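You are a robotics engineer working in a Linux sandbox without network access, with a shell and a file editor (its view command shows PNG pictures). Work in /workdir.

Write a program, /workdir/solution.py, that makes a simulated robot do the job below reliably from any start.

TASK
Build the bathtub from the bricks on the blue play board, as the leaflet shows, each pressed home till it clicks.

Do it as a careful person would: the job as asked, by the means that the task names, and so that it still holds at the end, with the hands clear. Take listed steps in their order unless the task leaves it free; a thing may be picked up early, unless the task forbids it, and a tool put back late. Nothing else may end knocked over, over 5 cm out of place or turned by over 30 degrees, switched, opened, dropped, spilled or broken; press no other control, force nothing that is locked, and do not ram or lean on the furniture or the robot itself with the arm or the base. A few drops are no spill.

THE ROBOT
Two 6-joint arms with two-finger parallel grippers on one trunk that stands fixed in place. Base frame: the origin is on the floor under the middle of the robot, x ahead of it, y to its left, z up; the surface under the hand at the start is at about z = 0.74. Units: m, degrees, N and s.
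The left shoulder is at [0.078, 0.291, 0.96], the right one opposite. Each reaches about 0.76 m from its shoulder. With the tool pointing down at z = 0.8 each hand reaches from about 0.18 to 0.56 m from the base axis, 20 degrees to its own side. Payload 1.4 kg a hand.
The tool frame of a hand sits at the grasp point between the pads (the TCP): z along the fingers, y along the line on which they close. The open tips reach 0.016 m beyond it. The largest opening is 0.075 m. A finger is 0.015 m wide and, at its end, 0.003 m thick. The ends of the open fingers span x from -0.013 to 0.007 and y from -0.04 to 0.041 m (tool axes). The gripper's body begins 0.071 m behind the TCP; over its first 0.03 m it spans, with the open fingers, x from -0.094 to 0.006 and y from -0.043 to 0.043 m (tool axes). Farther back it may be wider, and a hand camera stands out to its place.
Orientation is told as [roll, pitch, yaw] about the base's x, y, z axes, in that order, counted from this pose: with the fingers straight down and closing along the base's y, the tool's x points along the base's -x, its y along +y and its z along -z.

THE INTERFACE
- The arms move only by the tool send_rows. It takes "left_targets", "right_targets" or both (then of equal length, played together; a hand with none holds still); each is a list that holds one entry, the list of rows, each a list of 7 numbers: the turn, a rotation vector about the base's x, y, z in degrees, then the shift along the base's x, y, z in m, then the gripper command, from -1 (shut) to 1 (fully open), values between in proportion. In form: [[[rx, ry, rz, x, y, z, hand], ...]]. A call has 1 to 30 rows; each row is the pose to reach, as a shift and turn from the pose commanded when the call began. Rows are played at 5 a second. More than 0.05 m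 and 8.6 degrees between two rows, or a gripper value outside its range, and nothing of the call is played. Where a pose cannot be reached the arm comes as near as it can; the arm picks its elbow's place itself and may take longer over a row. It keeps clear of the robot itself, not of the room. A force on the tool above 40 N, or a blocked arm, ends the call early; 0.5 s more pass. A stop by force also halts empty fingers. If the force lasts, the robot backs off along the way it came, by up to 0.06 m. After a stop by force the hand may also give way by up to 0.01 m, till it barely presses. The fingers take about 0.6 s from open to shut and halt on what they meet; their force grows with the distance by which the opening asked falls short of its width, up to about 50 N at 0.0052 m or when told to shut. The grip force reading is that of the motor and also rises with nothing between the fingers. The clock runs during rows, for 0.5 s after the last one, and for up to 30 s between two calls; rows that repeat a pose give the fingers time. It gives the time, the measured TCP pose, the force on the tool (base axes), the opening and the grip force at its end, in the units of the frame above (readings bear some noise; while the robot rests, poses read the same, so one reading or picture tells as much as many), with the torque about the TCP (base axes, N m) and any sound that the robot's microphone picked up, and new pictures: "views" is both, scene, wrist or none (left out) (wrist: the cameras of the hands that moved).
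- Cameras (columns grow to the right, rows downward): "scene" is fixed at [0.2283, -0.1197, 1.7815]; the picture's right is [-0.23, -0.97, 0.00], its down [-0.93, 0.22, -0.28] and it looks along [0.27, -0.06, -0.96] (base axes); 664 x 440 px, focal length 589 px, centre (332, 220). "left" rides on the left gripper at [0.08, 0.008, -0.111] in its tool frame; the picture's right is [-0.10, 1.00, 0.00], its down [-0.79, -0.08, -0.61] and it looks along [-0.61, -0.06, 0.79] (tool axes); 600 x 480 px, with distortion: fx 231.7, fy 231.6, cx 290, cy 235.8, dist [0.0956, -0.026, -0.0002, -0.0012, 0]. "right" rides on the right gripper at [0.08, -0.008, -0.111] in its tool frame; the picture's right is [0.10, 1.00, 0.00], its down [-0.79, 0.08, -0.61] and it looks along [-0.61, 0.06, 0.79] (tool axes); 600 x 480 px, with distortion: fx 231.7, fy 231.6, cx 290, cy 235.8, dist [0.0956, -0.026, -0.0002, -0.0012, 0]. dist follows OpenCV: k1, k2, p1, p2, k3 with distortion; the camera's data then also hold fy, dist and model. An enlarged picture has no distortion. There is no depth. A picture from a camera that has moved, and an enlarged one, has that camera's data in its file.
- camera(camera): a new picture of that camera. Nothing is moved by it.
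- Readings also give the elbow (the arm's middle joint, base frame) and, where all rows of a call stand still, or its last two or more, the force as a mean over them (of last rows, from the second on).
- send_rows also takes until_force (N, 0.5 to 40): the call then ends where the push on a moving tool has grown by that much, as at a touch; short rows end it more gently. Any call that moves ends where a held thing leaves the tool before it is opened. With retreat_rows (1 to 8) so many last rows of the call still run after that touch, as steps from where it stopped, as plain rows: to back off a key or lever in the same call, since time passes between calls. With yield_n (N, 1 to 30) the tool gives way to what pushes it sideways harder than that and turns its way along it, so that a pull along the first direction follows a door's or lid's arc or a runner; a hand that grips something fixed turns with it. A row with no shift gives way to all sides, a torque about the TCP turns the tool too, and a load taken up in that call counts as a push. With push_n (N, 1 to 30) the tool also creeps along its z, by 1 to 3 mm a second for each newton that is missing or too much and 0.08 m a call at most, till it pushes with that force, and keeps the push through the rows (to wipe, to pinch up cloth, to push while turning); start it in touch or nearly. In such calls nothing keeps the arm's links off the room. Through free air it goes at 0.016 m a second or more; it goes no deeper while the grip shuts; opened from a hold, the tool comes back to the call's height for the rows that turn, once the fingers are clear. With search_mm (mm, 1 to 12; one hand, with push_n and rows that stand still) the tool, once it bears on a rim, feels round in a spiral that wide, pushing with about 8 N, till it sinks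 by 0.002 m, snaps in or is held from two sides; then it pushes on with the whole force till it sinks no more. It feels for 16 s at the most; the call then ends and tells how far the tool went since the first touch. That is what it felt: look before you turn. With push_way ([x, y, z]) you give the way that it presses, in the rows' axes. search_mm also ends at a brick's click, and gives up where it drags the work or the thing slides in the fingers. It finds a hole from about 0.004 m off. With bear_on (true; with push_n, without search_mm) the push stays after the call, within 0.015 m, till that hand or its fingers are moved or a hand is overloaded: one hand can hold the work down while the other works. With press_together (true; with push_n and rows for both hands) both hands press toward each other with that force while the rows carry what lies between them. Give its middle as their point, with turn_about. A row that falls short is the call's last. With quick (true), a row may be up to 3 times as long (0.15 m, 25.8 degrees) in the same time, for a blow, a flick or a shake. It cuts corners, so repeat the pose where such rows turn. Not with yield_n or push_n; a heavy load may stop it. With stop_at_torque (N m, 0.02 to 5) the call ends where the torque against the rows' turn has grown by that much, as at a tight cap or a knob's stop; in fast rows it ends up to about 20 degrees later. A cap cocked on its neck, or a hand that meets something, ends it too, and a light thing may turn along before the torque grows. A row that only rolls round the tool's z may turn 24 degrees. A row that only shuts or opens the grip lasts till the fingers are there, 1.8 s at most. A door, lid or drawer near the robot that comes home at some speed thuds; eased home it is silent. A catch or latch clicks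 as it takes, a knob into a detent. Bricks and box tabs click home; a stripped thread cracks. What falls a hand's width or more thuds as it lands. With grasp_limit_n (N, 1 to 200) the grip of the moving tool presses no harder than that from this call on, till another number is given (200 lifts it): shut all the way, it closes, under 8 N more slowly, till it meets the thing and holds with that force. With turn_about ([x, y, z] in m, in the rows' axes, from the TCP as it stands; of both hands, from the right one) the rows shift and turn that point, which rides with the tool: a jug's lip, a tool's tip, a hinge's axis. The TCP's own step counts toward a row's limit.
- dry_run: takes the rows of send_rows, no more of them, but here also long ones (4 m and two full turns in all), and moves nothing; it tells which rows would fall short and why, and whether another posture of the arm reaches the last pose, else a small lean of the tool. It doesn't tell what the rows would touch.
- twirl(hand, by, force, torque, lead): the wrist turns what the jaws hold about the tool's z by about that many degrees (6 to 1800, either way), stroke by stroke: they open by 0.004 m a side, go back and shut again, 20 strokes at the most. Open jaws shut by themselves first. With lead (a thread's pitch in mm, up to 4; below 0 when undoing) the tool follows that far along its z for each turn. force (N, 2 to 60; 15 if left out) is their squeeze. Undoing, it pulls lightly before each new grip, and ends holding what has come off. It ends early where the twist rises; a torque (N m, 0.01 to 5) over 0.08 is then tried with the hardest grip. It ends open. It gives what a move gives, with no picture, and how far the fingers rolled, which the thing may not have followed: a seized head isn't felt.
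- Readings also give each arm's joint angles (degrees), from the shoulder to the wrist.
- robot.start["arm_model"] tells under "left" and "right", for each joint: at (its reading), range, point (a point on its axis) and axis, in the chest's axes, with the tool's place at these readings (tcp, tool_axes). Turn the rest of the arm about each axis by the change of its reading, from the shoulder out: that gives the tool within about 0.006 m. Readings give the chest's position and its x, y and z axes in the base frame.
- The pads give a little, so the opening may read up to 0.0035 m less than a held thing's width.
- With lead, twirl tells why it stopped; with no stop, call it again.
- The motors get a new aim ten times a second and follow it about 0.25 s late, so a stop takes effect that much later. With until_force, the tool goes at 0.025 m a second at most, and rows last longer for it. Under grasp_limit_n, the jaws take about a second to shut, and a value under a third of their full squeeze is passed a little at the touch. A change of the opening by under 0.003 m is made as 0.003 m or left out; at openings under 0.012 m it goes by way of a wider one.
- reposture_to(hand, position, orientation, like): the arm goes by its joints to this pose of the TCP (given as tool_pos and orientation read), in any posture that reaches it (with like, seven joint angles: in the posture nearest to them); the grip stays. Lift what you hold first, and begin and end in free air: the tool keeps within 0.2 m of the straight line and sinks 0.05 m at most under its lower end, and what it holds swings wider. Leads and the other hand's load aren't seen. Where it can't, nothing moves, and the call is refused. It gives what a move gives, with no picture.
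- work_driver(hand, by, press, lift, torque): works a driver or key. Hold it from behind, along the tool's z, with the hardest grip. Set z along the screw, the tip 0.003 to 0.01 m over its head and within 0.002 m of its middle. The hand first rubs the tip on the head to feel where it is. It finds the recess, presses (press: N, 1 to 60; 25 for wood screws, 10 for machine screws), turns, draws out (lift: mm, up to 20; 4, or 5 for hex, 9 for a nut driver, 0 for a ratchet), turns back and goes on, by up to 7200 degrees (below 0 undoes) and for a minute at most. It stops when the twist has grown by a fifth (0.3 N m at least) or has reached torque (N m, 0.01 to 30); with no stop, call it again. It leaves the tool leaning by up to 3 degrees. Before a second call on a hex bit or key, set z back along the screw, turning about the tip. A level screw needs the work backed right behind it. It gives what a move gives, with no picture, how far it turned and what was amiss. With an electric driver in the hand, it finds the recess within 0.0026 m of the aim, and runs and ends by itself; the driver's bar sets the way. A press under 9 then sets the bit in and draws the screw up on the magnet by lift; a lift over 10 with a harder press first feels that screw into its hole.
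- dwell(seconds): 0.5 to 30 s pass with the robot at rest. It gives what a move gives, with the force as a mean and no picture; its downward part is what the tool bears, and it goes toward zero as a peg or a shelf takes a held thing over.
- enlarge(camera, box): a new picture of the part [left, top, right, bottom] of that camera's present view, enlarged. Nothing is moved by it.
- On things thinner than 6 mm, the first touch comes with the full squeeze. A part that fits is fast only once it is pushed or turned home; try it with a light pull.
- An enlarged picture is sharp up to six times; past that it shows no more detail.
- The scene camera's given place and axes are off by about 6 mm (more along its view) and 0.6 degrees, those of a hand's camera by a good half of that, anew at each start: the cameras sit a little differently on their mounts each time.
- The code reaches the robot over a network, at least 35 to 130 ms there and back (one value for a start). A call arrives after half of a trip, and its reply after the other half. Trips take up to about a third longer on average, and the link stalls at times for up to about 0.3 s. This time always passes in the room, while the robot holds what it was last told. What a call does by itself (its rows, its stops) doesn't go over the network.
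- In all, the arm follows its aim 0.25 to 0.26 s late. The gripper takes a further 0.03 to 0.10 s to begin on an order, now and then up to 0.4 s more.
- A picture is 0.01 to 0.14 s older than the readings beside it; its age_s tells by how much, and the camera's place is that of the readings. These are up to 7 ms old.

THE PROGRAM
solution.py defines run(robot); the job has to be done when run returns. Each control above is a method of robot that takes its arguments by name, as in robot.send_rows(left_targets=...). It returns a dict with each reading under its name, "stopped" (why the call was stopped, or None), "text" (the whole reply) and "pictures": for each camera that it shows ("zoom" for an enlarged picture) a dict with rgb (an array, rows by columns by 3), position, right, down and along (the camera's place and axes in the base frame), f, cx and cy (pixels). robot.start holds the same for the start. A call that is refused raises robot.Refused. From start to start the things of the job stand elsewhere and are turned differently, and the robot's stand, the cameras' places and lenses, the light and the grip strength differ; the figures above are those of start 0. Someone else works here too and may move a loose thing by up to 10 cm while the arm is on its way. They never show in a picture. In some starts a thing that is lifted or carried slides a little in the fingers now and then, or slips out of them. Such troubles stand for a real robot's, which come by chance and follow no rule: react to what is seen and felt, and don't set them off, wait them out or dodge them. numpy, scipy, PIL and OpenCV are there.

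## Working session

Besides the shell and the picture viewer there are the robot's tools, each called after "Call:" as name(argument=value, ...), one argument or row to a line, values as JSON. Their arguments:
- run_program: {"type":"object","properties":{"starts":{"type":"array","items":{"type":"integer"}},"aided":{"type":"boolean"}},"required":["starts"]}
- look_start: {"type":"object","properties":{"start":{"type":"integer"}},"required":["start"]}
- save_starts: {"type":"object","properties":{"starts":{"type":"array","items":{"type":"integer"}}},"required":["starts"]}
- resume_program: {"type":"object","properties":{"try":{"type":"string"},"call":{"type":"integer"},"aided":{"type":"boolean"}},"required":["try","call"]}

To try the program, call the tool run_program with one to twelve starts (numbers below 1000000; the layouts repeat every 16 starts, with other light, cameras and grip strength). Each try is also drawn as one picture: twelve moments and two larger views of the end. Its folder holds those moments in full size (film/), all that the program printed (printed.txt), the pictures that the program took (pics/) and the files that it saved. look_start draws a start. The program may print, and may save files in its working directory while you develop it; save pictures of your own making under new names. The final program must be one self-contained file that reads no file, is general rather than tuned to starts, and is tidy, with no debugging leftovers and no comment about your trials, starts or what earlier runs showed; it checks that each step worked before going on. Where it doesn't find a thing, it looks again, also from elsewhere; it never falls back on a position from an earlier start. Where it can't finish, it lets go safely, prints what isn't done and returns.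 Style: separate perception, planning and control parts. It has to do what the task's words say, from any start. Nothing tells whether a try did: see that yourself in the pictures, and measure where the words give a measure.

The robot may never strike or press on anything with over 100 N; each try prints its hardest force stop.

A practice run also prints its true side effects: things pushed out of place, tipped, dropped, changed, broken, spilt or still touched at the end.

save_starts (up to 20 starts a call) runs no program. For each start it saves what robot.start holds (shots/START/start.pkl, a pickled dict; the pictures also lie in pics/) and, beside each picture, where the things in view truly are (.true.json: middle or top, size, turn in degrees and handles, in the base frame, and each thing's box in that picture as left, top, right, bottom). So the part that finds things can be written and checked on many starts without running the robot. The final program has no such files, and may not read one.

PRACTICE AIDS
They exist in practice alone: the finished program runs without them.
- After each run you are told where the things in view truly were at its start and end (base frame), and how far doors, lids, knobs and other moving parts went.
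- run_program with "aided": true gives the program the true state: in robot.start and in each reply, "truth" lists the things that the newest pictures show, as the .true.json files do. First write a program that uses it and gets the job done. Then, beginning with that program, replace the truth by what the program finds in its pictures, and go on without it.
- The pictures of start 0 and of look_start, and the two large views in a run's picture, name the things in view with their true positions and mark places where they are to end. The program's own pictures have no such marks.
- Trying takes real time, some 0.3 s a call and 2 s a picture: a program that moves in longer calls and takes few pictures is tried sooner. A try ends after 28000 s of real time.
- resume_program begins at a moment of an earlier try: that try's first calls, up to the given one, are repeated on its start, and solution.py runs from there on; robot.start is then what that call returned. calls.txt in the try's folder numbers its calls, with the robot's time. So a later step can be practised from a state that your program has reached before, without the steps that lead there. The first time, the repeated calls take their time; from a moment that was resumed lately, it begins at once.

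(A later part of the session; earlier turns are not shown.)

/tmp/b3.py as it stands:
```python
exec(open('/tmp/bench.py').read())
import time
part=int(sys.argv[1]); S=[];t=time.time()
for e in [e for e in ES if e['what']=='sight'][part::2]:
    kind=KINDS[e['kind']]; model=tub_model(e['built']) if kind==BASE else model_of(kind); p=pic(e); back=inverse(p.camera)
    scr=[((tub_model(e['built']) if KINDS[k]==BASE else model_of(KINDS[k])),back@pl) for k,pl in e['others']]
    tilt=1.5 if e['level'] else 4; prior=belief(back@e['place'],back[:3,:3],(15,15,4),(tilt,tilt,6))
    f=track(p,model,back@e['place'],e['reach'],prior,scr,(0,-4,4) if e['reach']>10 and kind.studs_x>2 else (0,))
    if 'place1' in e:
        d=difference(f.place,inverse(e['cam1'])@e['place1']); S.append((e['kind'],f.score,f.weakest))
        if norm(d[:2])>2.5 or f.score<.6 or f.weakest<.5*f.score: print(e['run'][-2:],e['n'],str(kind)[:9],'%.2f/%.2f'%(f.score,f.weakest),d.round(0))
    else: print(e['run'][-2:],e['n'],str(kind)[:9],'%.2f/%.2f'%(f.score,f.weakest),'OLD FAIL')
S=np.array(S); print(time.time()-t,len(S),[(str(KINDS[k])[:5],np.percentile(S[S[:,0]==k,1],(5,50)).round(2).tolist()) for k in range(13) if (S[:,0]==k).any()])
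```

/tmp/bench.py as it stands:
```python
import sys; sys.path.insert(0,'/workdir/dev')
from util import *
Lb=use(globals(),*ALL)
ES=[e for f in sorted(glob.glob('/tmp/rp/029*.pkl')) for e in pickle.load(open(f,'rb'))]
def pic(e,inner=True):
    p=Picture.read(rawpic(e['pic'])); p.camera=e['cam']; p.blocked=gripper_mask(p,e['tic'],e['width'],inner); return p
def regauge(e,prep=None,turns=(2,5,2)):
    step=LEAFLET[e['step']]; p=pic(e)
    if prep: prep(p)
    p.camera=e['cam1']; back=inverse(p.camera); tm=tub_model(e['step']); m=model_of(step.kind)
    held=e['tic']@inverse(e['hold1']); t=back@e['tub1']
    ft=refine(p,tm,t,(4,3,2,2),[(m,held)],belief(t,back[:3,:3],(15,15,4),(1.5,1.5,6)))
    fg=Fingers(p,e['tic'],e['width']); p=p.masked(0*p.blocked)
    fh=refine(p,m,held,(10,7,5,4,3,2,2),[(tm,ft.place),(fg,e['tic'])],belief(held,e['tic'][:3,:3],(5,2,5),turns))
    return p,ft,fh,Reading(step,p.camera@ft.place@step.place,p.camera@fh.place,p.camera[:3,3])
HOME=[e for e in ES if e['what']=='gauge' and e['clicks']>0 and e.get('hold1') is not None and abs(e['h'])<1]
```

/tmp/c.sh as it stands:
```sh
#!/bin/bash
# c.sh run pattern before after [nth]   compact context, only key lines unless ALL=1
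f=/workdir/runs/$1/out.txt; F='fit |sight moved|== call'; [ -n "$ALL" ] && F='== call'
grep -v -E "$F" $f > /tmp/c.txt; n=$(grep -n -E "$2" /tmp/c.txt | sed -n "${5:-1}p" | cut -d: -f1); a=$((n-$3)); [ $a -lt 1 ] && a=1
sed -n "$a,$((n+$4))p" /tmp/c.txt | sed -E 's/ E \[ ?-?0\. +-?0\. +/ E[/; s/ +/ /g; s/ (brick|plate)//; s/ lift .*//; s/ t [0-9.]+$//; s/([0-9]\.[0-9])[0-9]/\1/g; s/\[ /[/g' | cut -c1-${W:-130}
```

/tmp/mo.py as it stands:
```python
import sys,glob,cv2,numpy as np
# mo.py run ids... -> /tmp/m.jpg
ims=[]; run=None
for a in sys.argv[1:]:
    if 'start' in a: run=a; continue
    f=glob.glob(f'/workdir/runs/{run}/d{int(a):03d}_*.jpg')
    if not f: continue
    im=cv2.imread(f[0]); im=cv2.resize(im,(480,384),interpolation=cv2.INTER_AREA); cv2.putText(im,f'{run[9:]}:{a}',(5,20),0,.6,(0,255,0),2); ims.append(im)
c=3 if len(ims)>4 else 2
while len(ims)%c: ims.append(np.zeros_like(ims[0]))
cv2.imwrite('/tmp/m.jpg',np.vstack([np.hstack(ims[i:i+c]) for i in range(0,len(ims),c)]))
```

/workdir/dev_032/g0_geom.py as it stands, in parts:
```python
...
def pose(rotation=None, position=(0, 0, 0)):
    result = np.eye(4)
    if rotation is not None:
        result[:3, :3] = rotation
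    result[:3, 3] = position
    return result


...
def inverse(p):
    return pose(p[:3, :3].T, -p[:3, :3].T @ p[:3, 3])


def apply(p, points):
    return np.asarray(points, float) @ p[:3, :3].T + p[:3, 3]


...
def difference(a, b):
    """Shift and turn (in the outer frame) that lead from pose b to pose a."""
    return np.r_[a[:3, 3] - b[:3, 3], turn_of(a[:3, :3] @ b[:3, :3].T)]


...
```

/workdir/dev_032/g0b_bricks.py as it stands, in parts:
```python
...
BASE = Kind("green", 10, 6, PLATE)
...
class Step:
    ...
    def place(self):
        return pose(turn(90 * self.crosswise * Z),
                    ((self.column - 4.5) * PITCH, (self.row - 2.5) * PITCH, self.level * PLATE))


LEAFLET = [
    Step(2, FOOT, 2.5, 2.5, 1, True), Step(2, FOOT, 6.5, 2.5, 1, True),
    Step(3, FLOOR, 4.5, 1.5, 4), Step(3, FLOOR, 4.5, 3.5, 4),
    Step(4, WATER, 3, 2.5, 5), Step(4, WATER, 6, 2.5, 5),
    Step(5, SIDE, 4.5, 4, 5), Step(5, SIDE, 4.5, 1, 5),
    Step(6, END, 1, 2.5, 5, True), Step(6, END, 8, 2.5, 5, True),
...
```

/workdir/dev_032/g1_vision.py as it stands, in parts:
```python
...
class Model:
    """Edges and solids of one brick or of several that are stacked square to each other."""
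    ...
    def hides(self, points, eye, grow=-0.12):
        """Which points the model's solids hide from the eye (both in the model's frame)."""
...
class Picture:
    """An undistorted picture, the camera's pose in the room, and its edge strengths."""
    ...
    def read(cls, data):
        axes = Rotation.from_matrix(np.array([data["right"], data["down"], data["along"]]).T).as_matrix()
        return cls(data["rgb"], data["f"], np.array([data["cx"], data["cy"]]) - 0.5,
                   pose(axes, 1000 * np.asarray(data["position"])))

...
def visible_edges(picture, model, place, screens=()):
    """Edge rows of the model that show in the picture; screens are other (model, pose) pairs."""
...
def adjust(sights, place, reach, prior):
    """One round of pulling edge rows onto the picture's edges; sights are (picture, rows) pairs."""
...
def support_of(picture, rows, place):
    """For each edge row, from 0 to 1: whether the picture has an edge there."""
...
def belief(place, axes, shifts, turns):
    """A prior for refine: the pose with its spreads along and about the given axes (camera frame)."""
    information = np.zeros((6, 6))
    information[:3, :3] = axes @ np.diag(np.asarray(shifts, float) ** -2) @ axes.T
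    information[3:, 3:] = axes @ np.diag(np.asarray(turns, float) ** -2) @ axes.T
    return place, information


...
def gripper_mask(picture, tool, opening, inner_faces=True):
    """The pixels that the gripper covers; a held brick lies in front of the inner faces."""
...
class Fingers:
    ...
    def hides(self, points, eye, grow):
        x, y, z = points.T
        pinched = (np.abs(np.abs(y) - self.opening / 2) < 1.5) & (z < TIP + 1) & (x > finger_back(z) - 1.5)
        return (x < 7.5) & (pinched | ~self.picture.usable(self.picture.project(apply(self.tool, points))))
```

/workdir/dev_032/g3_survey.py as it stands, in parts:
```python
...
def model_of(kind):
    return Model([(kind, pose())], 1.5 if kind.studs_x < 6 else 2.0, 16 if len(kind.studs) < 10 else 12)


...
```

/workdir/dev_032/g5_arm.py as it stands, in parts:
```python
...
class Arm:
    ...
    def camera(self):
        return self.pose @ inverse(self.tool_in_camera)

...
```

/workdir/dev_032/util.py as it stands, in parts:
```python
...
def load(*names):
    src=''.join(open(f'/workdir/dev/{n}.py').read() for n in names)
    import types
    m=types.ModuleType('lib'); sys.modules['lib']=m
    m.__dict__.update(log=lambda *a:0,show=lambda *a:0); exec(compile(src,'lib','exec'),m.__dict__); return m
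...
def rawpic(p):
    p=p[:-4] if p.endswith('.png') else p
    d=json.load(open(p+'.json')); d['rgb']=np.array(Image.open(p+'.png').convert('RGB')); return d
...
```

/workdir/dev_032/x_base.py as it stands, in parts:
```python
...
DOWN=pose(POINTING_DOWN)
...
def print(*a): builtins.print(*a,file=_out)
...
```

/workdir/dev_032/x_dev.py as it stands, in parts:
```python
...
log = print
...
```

```bash
cd /workdir; for r in 47 42 38; do /tmp/c.sh 032_start$r "click, pop" 2 4 1 | grep -v held | cut -c1-100; echo; done; /tmp/c.sh 032_start36 "pop, click" 4 6 1 | grep -v held| cut -c1-100; echo;  /tmp/c.sh 032_start36 "pop, pop" 4 3 1 | grep -v held| cut -c1-100; echo; /tmp/c.sh 032_start43 "click, pop" 3 6 1 | grep -v held| cut -c1-100; grep -n -i -m3 "pop" runs/032_start47/calls.txt | cut -c1-400; python - <<'EOF'
import pickle
L=pickle.load(open('/workdir/runs/032_start47/log.pkl','rb'))
for n,k,r in L:
    if r.get('heard') and 'pop' in str(r['heard']): print([l for l in r['text'].split('\n') if 'pop' in l])
EOF
```

```text
 gauge [-0.3 -0.1 4.6 -0.2 -0.6 1.1] h 4.0 x 0.1 lean 0.0 level 4.1
 HEARD click, pop None
press 29 right [0.2 0.6 -1.1] dq [-0.3 0.8 -0.7 0.4 -0.1 0.5] click, pop
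 gauge [-0.2 -0.2 1.5 -0.1 -0.5 -0.2] h 1.1 x 0.2 lean 0.0 level 4.1
DONE 13 clicks 1 t 698.0 call 524 rt 2969

 gauge [-0.1 -0.6 4.4 -0.1 -1.1 -0.2] h 4.1 x 0.5 lean 0.1 level 4.1
 HEARD click, pop None
press 29 right [0.1 1.1 0.2] dq [-0.1 1.8 -2.3 2. -0.1 -0.4] click, pop
 gauge [-0.1 -0.4 1.0 -0.1 -0.2 0.2] h 0.8 x 0.4 lean 0.0 level 4.1
DONE 13 clicks 1 t 769.0 call 583 rt 3046

 gauge [-0.2 -0.2 4.0 -0.4 -0.2 -0.6] h 3.6 x 0.2 lean 0.0 level 4.1
 HEARD click, pop None
press 29 right [0.4 0.2 0.6] dq [-0.1 0.3 -0.1 -0.2 -0.4 -0.8] click, pop
 gauge [-0.3 -0.3 1.5 -0.0 -0.5 0.0] h 1.0 x 0.2 lean 0.0 level 4.1
DONE 13 clicks 1 t 690.3 call 521 rt 2875

 gauge [-0.3 1.0 5.8 1.8 -1.0 0. ] h 5.4 x 1.0 lean -0.0 level 4.1
 hop [0.8 1.0 0. 0. ]
 gauge [-0.9 0.1 5.2 1.2 -0.7 0. ] h 3.9 x 0.2 lean -0.0 level 4.1
 HEARD pop, click None
press 29 right [-1.2 0.7 -0. ] dq [0.6 1. -0.9 0.7 1.1 0.5] pop, click
 gauge [-0.9 -0.0 1.7 0.4 -0.5 0. ] h 0.4 x 0.0 lean -0.0 level 4.1
DONE 16 clicks 1 t 938.6 call 729 rt 3579
PICK grey 1x2 right at [474.3 -610.4 756.6 ] tilt 0 tool z [0.1 0.0 -0.9]
 at [-2.3 -1.5 -0.1]

 HEARD click None
press 29 right [1.1 0.0 -1.5] dq [-0.8 0.3 0.5 -0.4 -1.2 0.8] click
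 gauge [-3.2 -0.6 3.3 -0.0 2.8 -0.1] h -1.1 x 0.4 lean 0.4 level 4.1
 HEARD pop, pop None
press 38 right [0.0 -2.8 0.1] dq [0.1 -3.7 6.2 -5.5 0.1 0. ] pop, pop
 gauge [-3.6 -0.5 3.9 0.0 -0.8 0.5] h -0.7 x 0.2 lean 0.1 level 4.1

 gauge [3.8 0.7 7.8 0.5 -0.7 0. ] h 12.8 x 0.2 lean 0.0 level None
 gauge [4.1 0.4 -1.6 0.1 -2.7 -0. ] h 3.7 x 0.0 lean 0.0 level 4.1
 HEARD click, pop None
press 29 right [-0.1 2.7 0. ] dq [-0.1 4.3 -7.2 5.7 -0.1 -0.3] click, pop
 gauge [4.5 0.5 -5.0 0.1 -0.6 0. ] h 1.5 x 0.0 lean 0.0 level 4.1
 push stopped (right hand): the arm was blocked
press 38 right [-0.1 0.6 -0. ] dq [0. 0.5 -0.6 1.2 0. 0. ] None
['heard: click, pop']
```

```bash
cat > /tmp/b/b6.py <<'EOF'
from b3 import *
def proud(pic,tub,built,i,held):
    """height and tilt of brick i from its seat"""
    step=LEAFLET[i]; model=model_of(step.kind); back=inverse(pic.camera); place=back@tub@step.place
    rest=Model([(BASE,pose())]+[(s.kind,s.place) for j,s in enumerate(LEAFLET[:built]) if j!=i]) if (built,i) not in C else C[built,i]; C[built,i]=rest
    rows=visible_edges(pic,model,place,held); rows=rows[(rows[:,2]>step.kind.height-.1)]; rows=rows[~rest.hides(apply(step.place,rows[:,:3]),apply(inverse(tub),pic.camera[:3,3]),grow=.1)]
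    if len(rows)<40: return None
    prior=belief(place,place[:3,:3],(.03,.03,3),(.3,1.,.1))
    p=place
    for r in (6,4,3,2): p,info=adjust([(pic,rows)],p,r,prior)
    d=difference(inverse(place)@p,pose()); return d[2],d[4],support_of(pic,rows,p).mean()
C={}
for run,g in groupby(E,key=lambda e:e['run']):
    R={}
    for e in g:
        if e['step']<12 or abs(e['error'][2])<8: continue
        pic=Picture.read(rawpic(e['pic'])); pic.camera=e['cam']; pic.blocked=gripper_mask(pic,e['tic'],e['width'])
        held=[(model_of(LEAFLET[e['step']].kind),e['tic']@inverse(e['hold']))]
        for i in range(11,e['step']):
            r=proud(pic,e['tub'],e['step'],i,held)
            if r and r[2]>.5: R.setdefault(i,{}).setdefault(e['step'],[]).append(r)
    print(run[-2:],' | '.join('%s '%str(LEAFLET[i].kind)[:3]+' '.join('%d:%.1f'%(s,np.median(v,0)[0]) for s,v in R[i].items()) for i in sorted(R)))
EOF
cd /tmp/b; python b6.py
```

```text
36 bro 12:0.3 13:-0.0 14:-0.0 15:0.1 16:-0.1 17:-0.0 | pur 13:0.1 14:0.0 15:-0.0 16:0.2 17:0.2 | gre 14:0.0 15:0.1 | blu 15:0.2 | red 16:-0.1 17:0.0
37 bro 12:0.3 13:-0.1 14:-0.1 15:-0.1 16:0.0 17:0.3 | pur 13:0.1 14:0.0 15:-0.2 16:0.1 17:-0.0 | gre 14:0.1 15:0.1 | blu 15:-0.1 | red 16:0.2 17:0.4
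38 bro 12:0.3 13:0.0 14:0.1 | pur 13:0.3 14:0.3 | gre 14:-0.1
39 bro 12:-0.0 13:-0.1 14:-0.1 15:-0.1 | pur 13:0.2 14:0.1 15:-0.3 | gre 14:0.3 15:0.1 | blu 15:0.5
41 bro 12:0.1
42 bro 12:-0.0 13:-0.1 14:-0.1 15:-0.1 16:-0.1 | pur 13:0.2 14:0.2 15:0.2 16:0.3 | gre 14:0.1 15:0.1 16:0.2 | blu 15:-0.1 | red 16:0.0
44 bro 12:0.1 13:-0.1 14:-0.2 15:-0.1 | pur 13:0.2 14:0.1 15:0.1 | gre 14:0.1 15:-0.1 | blu 15:0.4
45 bro 12:0.2 13:-0.0 14:-0.1 15:-0.0 16:-0.1 17:0.0 | pur 13:0.1 14:0.1 15:-0.1 16:0.2 17:0.0 | gre 14:0.0 15:-0.1 | blu 15:0.3 | red 16:-0.1 17:0.1
47 bro 12:0.3 13:-0.1 14:-0.2 15:0.0 16:-0.0 | pur 13:0.3 14:0.0 16:0.3 | gre 14:-0.2 15:0.1 16:-0.6 | blu 15:-0.2 | red 16:-0.1
```

```bash
cd /workdir/runs; python - <<'EOF'
import re,glob
for f in sorted(glob.glob('032*/out.txt')):
    L=open(f).read().split('\n'); done=0; s=''; net=0; prev=''
    for i,l in enumerate(L):
        if l.startswith('DONE'):
            done=int(l.split()[1])
            if s!='Pc ': print(f[9:11],'step',done,s,'net',net-done)
            s=''
        if 'HEARD' in l:
            h=re.findall('click|pop|thud',l); net+=h.count('click')-h.count('pop')
            nxt=next((x for x in L[i+1:i+3] if 'push stopped' not in x),'')
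            ctx='P' if nxt.startswith('press') else 'H' if prev.startswith('   hop') else 'A' if prev.startswith((' gauge','ANEW')) else '<'+prev[:10].strip()+'>'
            s+=ctx+''.join(x[0] for x in h)+' '
        elif re.match(r'   hop| gauge|ANEW|PICK|SET|  at|  shut|DOWN|press|REGRIP|SETB',l): prev=l
    if s: print(f[9:11],'after',done,s,'net',net-done)
EOF
```

```text
36 step 16 Ppc  net -1
36 step 17 Pc Ppp Pc  net -2
36 step 18 Ac Pc  net -1
38 step 13 Pcp  net -1
38 step 14 <at [ 0.1>p Hc Ac Pp  net -2
38 after 14 Ac Pt  net -1
39 step 14 Pc Ap  net -1
39 step 15 <SETBACK ca>c Pc Ap  net -1
39 after 15 <PICK green>p <SETBACK ca>p <SETBACK ca>p <SETBACK ca>p <SETBACK ca>p  net -6
40 step 1 <shut w 5> Pc  net 0
40 after 1 <SET yellow>  net 0
41 after 13 <SETBACK ca>p <PICK grey>p  net -2
42 step 13 Pcp  net -1
43 step 13 <REGRIP>c Pp  net -1
43 step 15 Pcp  net -2
44 step 14 Pc Pp  net -1
44 after 15 <SETBACK ca>c <SETBACK ca>c  net 1
45 step 14 Pp Pc  net -1
45 step 17 Pc Pp  net -2
45 step 18 Ac  net -2
47 step 13 Pcp  net -1
```

```bash
cd /workdir/runs; ls 032_start45/film | tail -4; python - <<'EOF'
import cv2,glob,numpy as np
ims=[]
for r in (36,37,45,47):
    f=cv2.imread(f'032_start{r}/film.png'); print(f.shape); h,w=f.shape[:2]; ims.append(f[int(h*.58):])
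cv2.imwrite('/tmp/m.jpg',np.vstack([ims[2],ims[3]]))
EOF
/tmp/c.sh 032_start45 "REGRIP" 0 16 1 | cut -c1-110
```

```text
08_676s.png
09_791s.png
10_924s.png
11_1070s.png
(1000, 1280, 3)
(1000, 1280, 3)
(1000, 1280, 3)
(1000, 1280, 3)
REGRIP
press 38 right [-0.0 0.2 0.0] dq [0.1 0.4 -0.2 0.1 -0.7 0.1] None
[486] held 0.4/0.4 slid [1.6 2.7 -0.6 -0.7 0.1 -0.8] w 31.6
[487] held 0.5/0.4 slid [12.0 8.7 7.6 0.9 1.8 -1.3] w 31.6
 gauge [-12.5 15.2 -4.9 0.1 1.8 1.1 ] h -18.2 x 17.9 lean 0.2 level 4.1
ANEW
[489] held 0.4/0.4 slid [-0.4 -2.0 1.3 -0.1 4.7 0.5 ] w 31.6
 gauge [-3.2 -0.4 5.8 -0.0 5.1 -1.1] h 0.8 x 0.2 lean 0.7 level 4.1
[491] held 0.4/0.4 slid [-2.0 -0.2 2.4 0.1 0.6 -0.9] w 31.6
 gauge [-2.1 -0.0 0.3 -0.1 1.4 0.7] h -2.4 x 0.3 lean 0.2 level 4.1
DONE 18 clicks 1 t 1067.1 call 836 rt 4778
The bathtub is built; every is pressed home.
END rt 4784
```

View /tmp/m.jpg

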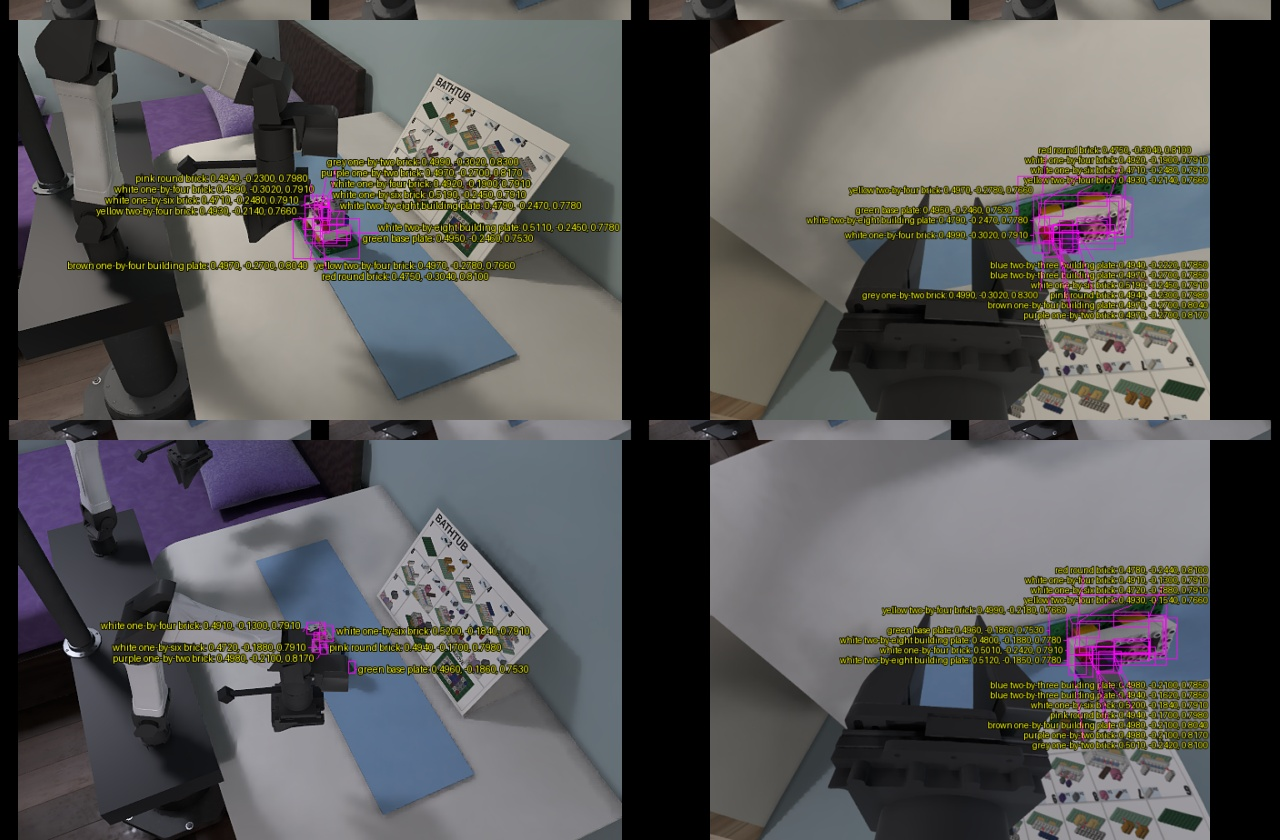

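```bash
cd /workdir; ALL=1 /tmp/c.sh 032_start41 "DONE 13" 0 44 1 | cut -c1-125; echo; ALL=1 /tmp/c.sh 032_start42 "DONE 16" 0 400 1 | grep -v -E "sight moved|fit green|view|survey" | head -48 | cut -c1-125
```

```text
DONE 13 clicks 1 t 903.1 call 657 rt 4063
PICK green 6x10 right at [459.3 -202.2 750.2 ] tilt 0 tool z [-0. 0. -1.]
[303] fit green 6x10 0.8/0.7 1948
 sight moved [-1.3 1.7 0. ] yaw 0.5 E[1.2 -0.4 -1. -0.0]
[304] fit green 6x10 0.8/0.6 1579
 sight moved [-0.4 -0.1 0. ] yaw 0.1 E[1.8 -0.3 -1.1 -0.0]
[305] fit green 6x10 0.7/0.7 1185
 sight moved [0.9 -1.3 0. ] yaw -0.3 E[1.3 -0.4 -0.9 -0.0]
 at [1.1 -1.7 1.0]
 shut w 62.9 of 63.4 from 75
[306] held 0.7/0.4 slid [-0.3 0.2 0.0 -0.1 0.0 -0.4] w 62.9
DOWN green 6x10 [-0.8 -0.3 0.7 -0.1 0.1 -0.0]
[307] fit green 6x10 0.8/0.7 1856
 sight moved [-0.3 0.0 0. ] yaw -0.1 E[1.0 -0.3 -1.0 -0.0]
PICK grey 1x2 right at [424.4 36.2 754.3] tilt 18 tool z [0.3 0.0 -0.9]
[308] fit grey 1x2 0.5/0.5 163
 sight moved [13.6 -12.7 15.1] yaw 0.2 E[1.0 -0.3 -1.0 -0.0]
[309] fit grey 1x2 0.5/0.4 182
 sight moved [2.4 -4.1 5.4] yaw 1.4 E[1.0 -0.3 -1.0 -0.0]
[310] fit grey 1x2 0.5/0.4 182
 sight moved [-0.8 0.6 8.3] yaw 2.5 E[1.0 -0.3 -1.0 -0.0]
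 at [24.2 6.7 -38.3]
[311] fit grey 1x2 0.5/0.5 182
 sight moved [2.3 1.1 0.6 ] yaw 2.2 E[1.0 -0.3 -1.0 -0.0]
 at [27.0 6.9 -39.9]
[312] fit grey 1x2 0.5/0.5 180
 sight moved [-1.1 2.3 3.8] yaw 2.5 E[1.0 -0.3 -1.0 -0.0]
 at [27.0 7.0 -36.2]
[313] fit grey 1x2 0.5/0.5 180
 sight moved [-1.4 1.8 2.2] yaw 2.5 E[1.0 -0.3 -1.0 -0.0]
 at [25.5 6.8 -34.4]
[314] fit grey 1x2 0.5/0.5 179
 sight moved [2.2 1.8 1.2] yaw 1.1 E[1.0 -0.3 -1.0 -0.0]
 at [29.2 5.5 -33.7]
[315] fit grey 1x2 0.5/0.4 178
 sight moved [-0.2 2.2 3.5] yaw 2.4 E[1.0 -0.3 -1.0 -0.0]
 at [30.6 6.1 -29.8]
[316] fit grey 1x2 0.5/0.5 178
 sight moved [0.5 1.9 1.0] yaw 1.9 E[1.0 -0.3 -1.0 -0.0]
 at [33.8 6.1 -27.1]
UNSTRADDLED
PICK grey 1x2 left at [442.1 31.4 795.8] tilt 15 tool z [0.1 -0.1 -0.9]
[317] fit grey 1x2 0.4/0.2 135
[318] fit grey 1x2 0.4/0.2 143
Looking again, because the grey 1x2 is not where it was.

DONE 16 clicks 1 t 1102.8 call 855 rt 4253
PICK grey 1x2 right at [510.7 -595.5 756.6 ] tilt 0 tool z [0.0 -0.3 -0.9]
[438] fit grey 1x2 0.7/0.7 156
[439] fit grey 1x2 0.7/0.7 155
[440] fit grey 1x2 0.7/0.7 154
 at [-1.9 0.0 -0.4]
[441] fit grey 1x2 0.7/0.7 154
 at [0.6 -0.2 2.0]
[442] fit grey 1x2 0.7/0.7 154
 at [1.8 -1.2 2.8]
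[443] fit grey 1x2 0.7/0.7 154
 at [1.8 -1.3 2.5]
[444] fit grey 1x2 0.7/0.7 154
 at [2.6 -2.1 2.6]
[445] fit grey 1x2 0.8/0.7 154
 at [0.5 -0.4 0.0]
 shut w 30.6 of 31.4 from 55
[446] held 0.7/0.7 slid [-0.9 0.2 1.2 -0.2 -1.4 -0.1] w 30.6
DOWN grey 1x2 [-1.0 -0.7 -3.3 -0.1 0.1 0. ]
[447] fit grey 1x2 0.7/0.7 160
PICK grey 1x2 right at [383.2 -398.6 749.6] tilt 0 tool z [-0. 0. -1.]
[448] fit grey 1x2 0.8/0.8 182
[449] fit grey 1x2 0.7/0.7 182
[450] fit grey 1x2 0.7/0.7 180
 at [0.4 -0.5 1.3]
 shut w 14.9 of 15.4 from 39
SET grey 1x2
[452] held 0.7/0.7 slid [-0.7 0.2 0.7 0.3 -0.2 -0.3] w 14.7
 gauge [0.3 1.4 20.3 -0.0 -0.0 0.1] h 21.0 x 1.3 lean 0.0 level None
[454] held 0.7/0.7 slid [0.0 -0.2 -0. 0.5 -0.1 0.4] w 14.7
 gauge [1.3 1.4 11.2 -0.4 -0.1 -0.0] h 13.3 x 1.2 lean 0.0 level None
[456] held 0.7/0.6 slid [4.9 -1.2 -5.1 1.2 2.8 -0.4] w 14.7
 gauge [-4.5 -1.3 7.6 -1.3 2.7 0.5] h 1.5 x 0.5 lean 0.3 level None
ANEW
[458] held 0.6/0.6 slid [-0.2 -0.5 0.1 1.8 -0.4 -0.1] w 14.7
 gauge [-4.3 -1.9 7.3 -1.9 0.9 -0.0] h 1.5 x 1.1 lean 0.1 level None
[460] held 0.6/0.6 slid [-0.9 0.1 1.3 0.2 0.1 0.3] w 14.7
 gauge [-3.3 -1.8 5.4 -0.5 1.0 -0.3 ] h 0.9 x 1.0 lean 0.1 level 4.1
 hop [-2.4 -1.6 0. 0. ]
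[462] held 0.6/0.5 slid [0.0 -0.1 -0.0 0.6 0.4 0.0] w 14.7
 gauge [-3.4 -2.0 5.5 -0.6 1.3 -0.1] h 0.8 x 1.2 lean 0.1 level 4.1
 hop [-2.5 -1.8 0. 0. ]
[464] held 0.6/0.5 slid [-0.2 -0.2 0.1 0.5 -0.8 0.3] w 14.7
 gauge [-3.1 -2.3 5.2 -0.4 0.3 -0.5] h 0.8 x 1.5 lean 0.0 level 4.1
 hop [-2.3 -2.1 0. 0. ]
[466] held 0.5/0.5 slid [0.0 -0.3 0.1 1.0 0.7 0.1] w 14.7
 gauge [-3.1 -2.7 5.0 -0.5 0.6 -0.6] h 0.6 x 1.8 lean 0.1 level 4.1
 hop [-2.4 -2.5 0. 0. ]
```

```bash
cd /workdir; python /tmp/mo.py 032_start41 308 309 310 317; grep -n -E "PICK grey|DOWN grey" runs/032_start41/out.txt | head -4 | cut -c1-150; grep -E "view" runs/032_start41/out.txt | head -7 | cut -c1-170
```

```text
817:PICK grey 1x2 brick right at [424.48  36.27 754.39] tilt 18  tool z [ 0.3   0.01 -0.95] t 936.6
845:PICK grey 1x2 brick left at [442.16  31.45 795.87] tilt 15  tool z [ 0.19 -0.18 -0.97] t 760.3
854:PICK grey 1x2 brick right at [428.8   32.21 754.19] tilt 17  tool z [ 0.29 -0.02 -0.96] t 984.9
886:PICK grey 1x2 brick right at [450.14  57.49 797.02] tilt 13  tool z [ 0.22  0.02 -0.97] t 1011.7
[1] view ye8:95 wh6:92 ye8:90 br4:82 pi4:76 wh16:70
[2] view gr60:43 ye8:93 wh16:90 wh4:90 pi4:89 bl1:82 re1:81 gr2:81 wh4:67
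[3] view gr60:93 wh4:92 pi4:91 gr4:85 re1:84 bl1:83 gr4:76 wh16:66
[4] view gr60:43 wh6:95 wh16:94 wh4:91 bl6:91 pu2:90 gr4:87
[5] view wh4:92 pu2:91 gr2:88 wh4:77
[6] view ye8:88 br4:77 gr2:54
[7] view ye8:95 wh6:92 pi4:89 ye8:88 wh4:88 wh16:87 br4:73
```

View /tmp/m.jpg

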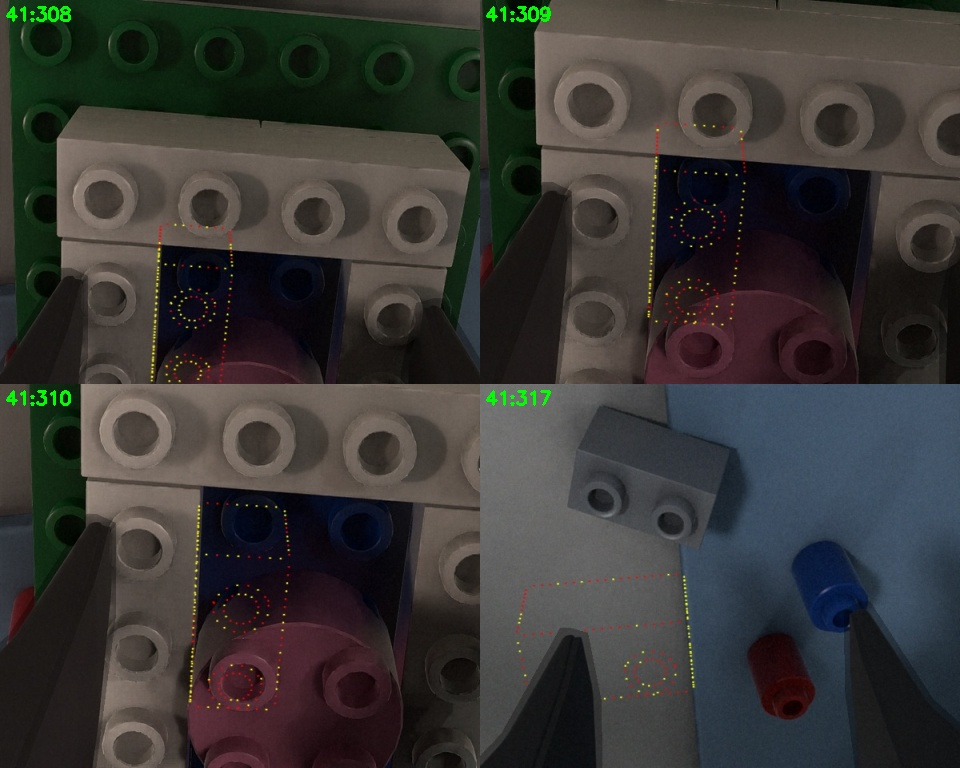

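```bash
cd /workdir; for r in 42 47; do grep -n -E "Looking|Giving|^DOWN|^PICK|UNS" runs/032_start$r/out.txt | awk -F: -v a=$(grep -n "DONE 16" runs/032_start$r/out.txt | cut -d: -f1) '$1>a' | sed -E 's/ +/ /g; s/ tool z.*//; s/ t [0-9.]+//' | cut -c1-120 | head -24; echo; done; ALL=1 /tmp/c.sh 032_start47 "is not where" 9 1 1 | cut -c1-120;  ALL=1 /tmp/c.sh 032_start42 "is not where" 9 1 1 | cut -c1-120
```

```text
1174:PICK grey 1x2 brick right at [ 510.79 -595.58 756.6 ] tilt 0
1199:DOWN grey 1x2 brick [-1.05 -0.75 -3.33 -0.19 0.14 0. ]
1203:PICK grey 1x2 brick right at [ 383.2 -398.6 749.6] tilt 0
1255:Looking again, because the grey 1x2 brick has slid in the fingers.
1259:DOWN grey 1x2 brick [-2.7 3.05 78.7 2.28 -0.03 -0.41]
1266:PICK green 6x10 plate right at [ 417.18 -216.05 743.2 ] tilt 0
1271:Looking again, because the green 6x10 plate is not where it was.
1276:PICK green 6x10 plate right at [ 412.23 -208.9 743.2 ] tilt 0
1281:Looking again, because the green 6x10 plate is not where it was.
1286:PICK green 6x10 plate right at [ 459.85 -203.78 750.2 ] tilt 0
1299:DOWN green 6x10 plate [-1.21 1.37 0.03 0.09 0.09 0.13]
1303:PICK grey 1x2 brick right at [ 457.81 -372.8 756.6 ] tilt 0
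1310:Looking again, because the grey 1x2 brick is not where it was.
1321:PICK grey 1x2 brick left at [ 275.79 -278.29 747.67] tilt 90
1347:UNSTRADDLED
1349:PICK grey 1x2 brick left at [ 269.87 -278.5 747.67] tilt 90
1375:UNSTRADDLED
1377:PICK grey 1x2 brick right at [ 270.34 -278. 747.67] tilt 90
1380:Looking again, because the right arm stopped in row 3 (right hand): the arm was blocked (arm near the robot's body)
1389:PICK grey 1x2 brick right at [ 277. -276.67 747.68] tilt 90
1400:DOWN grey 1x2 brick [-5.97 -0.35 5.34 -0.17 0.78 -0.2 ]
1403:Looking again, because the grey 1x2 brick is not where it was.
1408:PICK grey 1x2 brick right at [ 401.94 -238.9 747.64] tilt 90
1420:DOWN grey 1x2 brick [ 0.59 -1.39 0.01 -0.04 -0.01 -0.24]

985:PICK grey 1x2 brick left at [634.27 91.29 756.6 ] tilt 0
995:DOWN grey 1x2 brick [ 5.38 -5.25 0.5 -1.3 -1.31 -0.08]
999:PICK grey 1x2 brick right at [390.06 -52.92 749.6 ] tilt 0
1177:Looking again, because the green 6x10 plate is not where it was.
1180:DOWN grey 1x2 brick [ 0.08 1.24 -1.5 0.18 0.14 -0.24]
1186:PICK green 6x10 plate right at [ 544.82 -158.68 750.2 ] tilt 0
1196:Looking again, because the green 6x10 plate is not where it was.
1201:PICK green 6x10 plate right at [ 586.95 -127.44 750.2 ] tilt 0
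1212:DOWN green 6x10 plate [-0.11 2.93 4.14 -0. -0.07 0.5 ]
1216:PICK grey 1x2 brick right at [ 369.23 -200.27 749.6 ] tilt 0
1268:PICK grey 2x2 brick right at [ 475.13 -587.49 756.6 ] tilt 0

 gauge [-1.4 -2.6 3.7 0.7 -2.4 -1.2] h 0.7 x 1.7 lean 0.3 level 4.1
 hop [-2.0 -2.8 0. -1.2]
[452] fit green 6x10 0.7/0.6 1232
 sight moved [0.6 3.7 0. ] yaw 1.5 E[-0.7 -0.6 1.6 -0.1]
[453] held 0.5/0.5 slid [0.2 -0.1 -0.2 0.2 0.1 -0.5 ] w 14.5
 gauge [-1.6 -3.0 4.1 1.6 -3.1 -0.8] h 0.8 x 1.9 lean 0.4 level 4.1
ANEW
[454] fit green 6x10 0.2/0.0 2274
[455] fit green 6x10 0.3/0.0 2366
Looking again, because the green 6x10 is not where it was.
SETBACK call 780
 at [0.0 -0.8 -0.9]
 shut w 56.3 of 57.3 from 61
[10] held 0.7/0.6 slid [-0.0 0.1 -0.2 0.0 0.0 -0.1] w 56.3
DOWN green 6x10 [-0.1 -0.9 1.2 0.0 -0.0 -0.4]
[11] fit green 6x10 0.8/0.8 1675
 sight moved [0.0 0.0 0. ] yaw -0.1 E[-0.6 -0.2 0.7 -0.0]
PICK yellow 2x4 left at [633.1 101.9 756.6 ] tilt 0 tool z [0.4 -0.3 -0.8]
[12] fit yellow 2x4 0.2/0.2 427
[13] fit yellow 2x4 0.3/0.2 424
Looking again, because the yellow 2x4 is not where it was.
SETBACK call 62
```

```bash
cd /workdir/runs; python - <<'EOF'
import re,glob,collections,numpy as np
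S=collections.defaultdict(list)
for f in sorted(glob.glob('032*/out.txt')):
    if '41' in f or '39' in f: continue
    for l in open(f):
        m=re.search(r'\] fit (.*) (\d\.\d+)/(\d\.\d+) (\d+)',l)
        if m: S[m.group(1)].append((float(m.group(2)),float(m.group(3)),f[9:11],l[1:l.index(']')]))
for k,v in S.items():
    v.sort(); print(k[:12],len(v),'p5 %.2f'%np.percentile([x[0] for x in v],5),' '.join('%.2f/%.2f@%s:%s'%x for x in v[:4]))
EOF
```

```text
yellow 2x4 b 158 p5 0.52 0.19/0.13@40:37 0.28/0.23@42:12 0.31/0.24@42:13 0.34/0.22@38:19
green 6x10 p 1320 p5 0.74 0.00/0.00@38:268 0.23/0.07@47:454 0.31/0.16@42:478 0.32/0.08@47:462
brown 1x4 pl 102 p5 0.68 0.31/0.24@45:291 0.49/0.44@45:292 0.61/0.56@37:256 0.67/0.56@37:263
white 2x8 pl 109 p5 0.79 0.78/0.70@37:86 0.78/0.72@47:69 0.78/0.73@45:72 0.78/0.74@43:87
pink 2x2 rou 86 p5 0.55 0.30/0.07@47:202 0.42/0.40@43:242 0.45/0.42@43:254 0.50/0.31@37:230
blue 2x3 pla 156 p5 0.70 0.68/0.63@36:94 0.70/0.61@36:85 0.70/0.63@43:135 0.70/0.64@36:93
grey 1x2 bri 185 p5 0.46 0.10/0.03@42:490 0.17/0.14@42:489 0.33/0.33@42:226 0.34/0.25@42:522
white 1x6 br 135 p5 0.68 0.39/0.29@43:166 0.42/0.38@43:168 0.53/0.38@43:165 0.54/0.37@43:167
white 1x4 br 133 p5 0.73 0.69/0.63@47:178 0.70/0.65@47:170 0.71/0.68@47:157 0.72/0.67@47:174
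purple 1x2 b 61 p5 0.68 0.63/0.62@47:245 0.65/0.60@47:244 0.66/0.65@45:318 0.68/0.59@38:256
blue 1x1 rou 120 p5 0.67 0.37/0.37@42:191 0.41/0.41@45:64 0.59/0.59@44:293 0.60/0.60@43:443
red 1x1 roun 79 p5 0.64 0.47/0.47@44:353 0.57/0.57@44:354 0.63/0.63@36:348 0.63/0.63@43:470
grey 2x2 bri 30 p5 0.69 0.00/0.00@47:171 0.69/0.67@47:492 0.70/0.68@47:493 0.70/0.69@37:14
```

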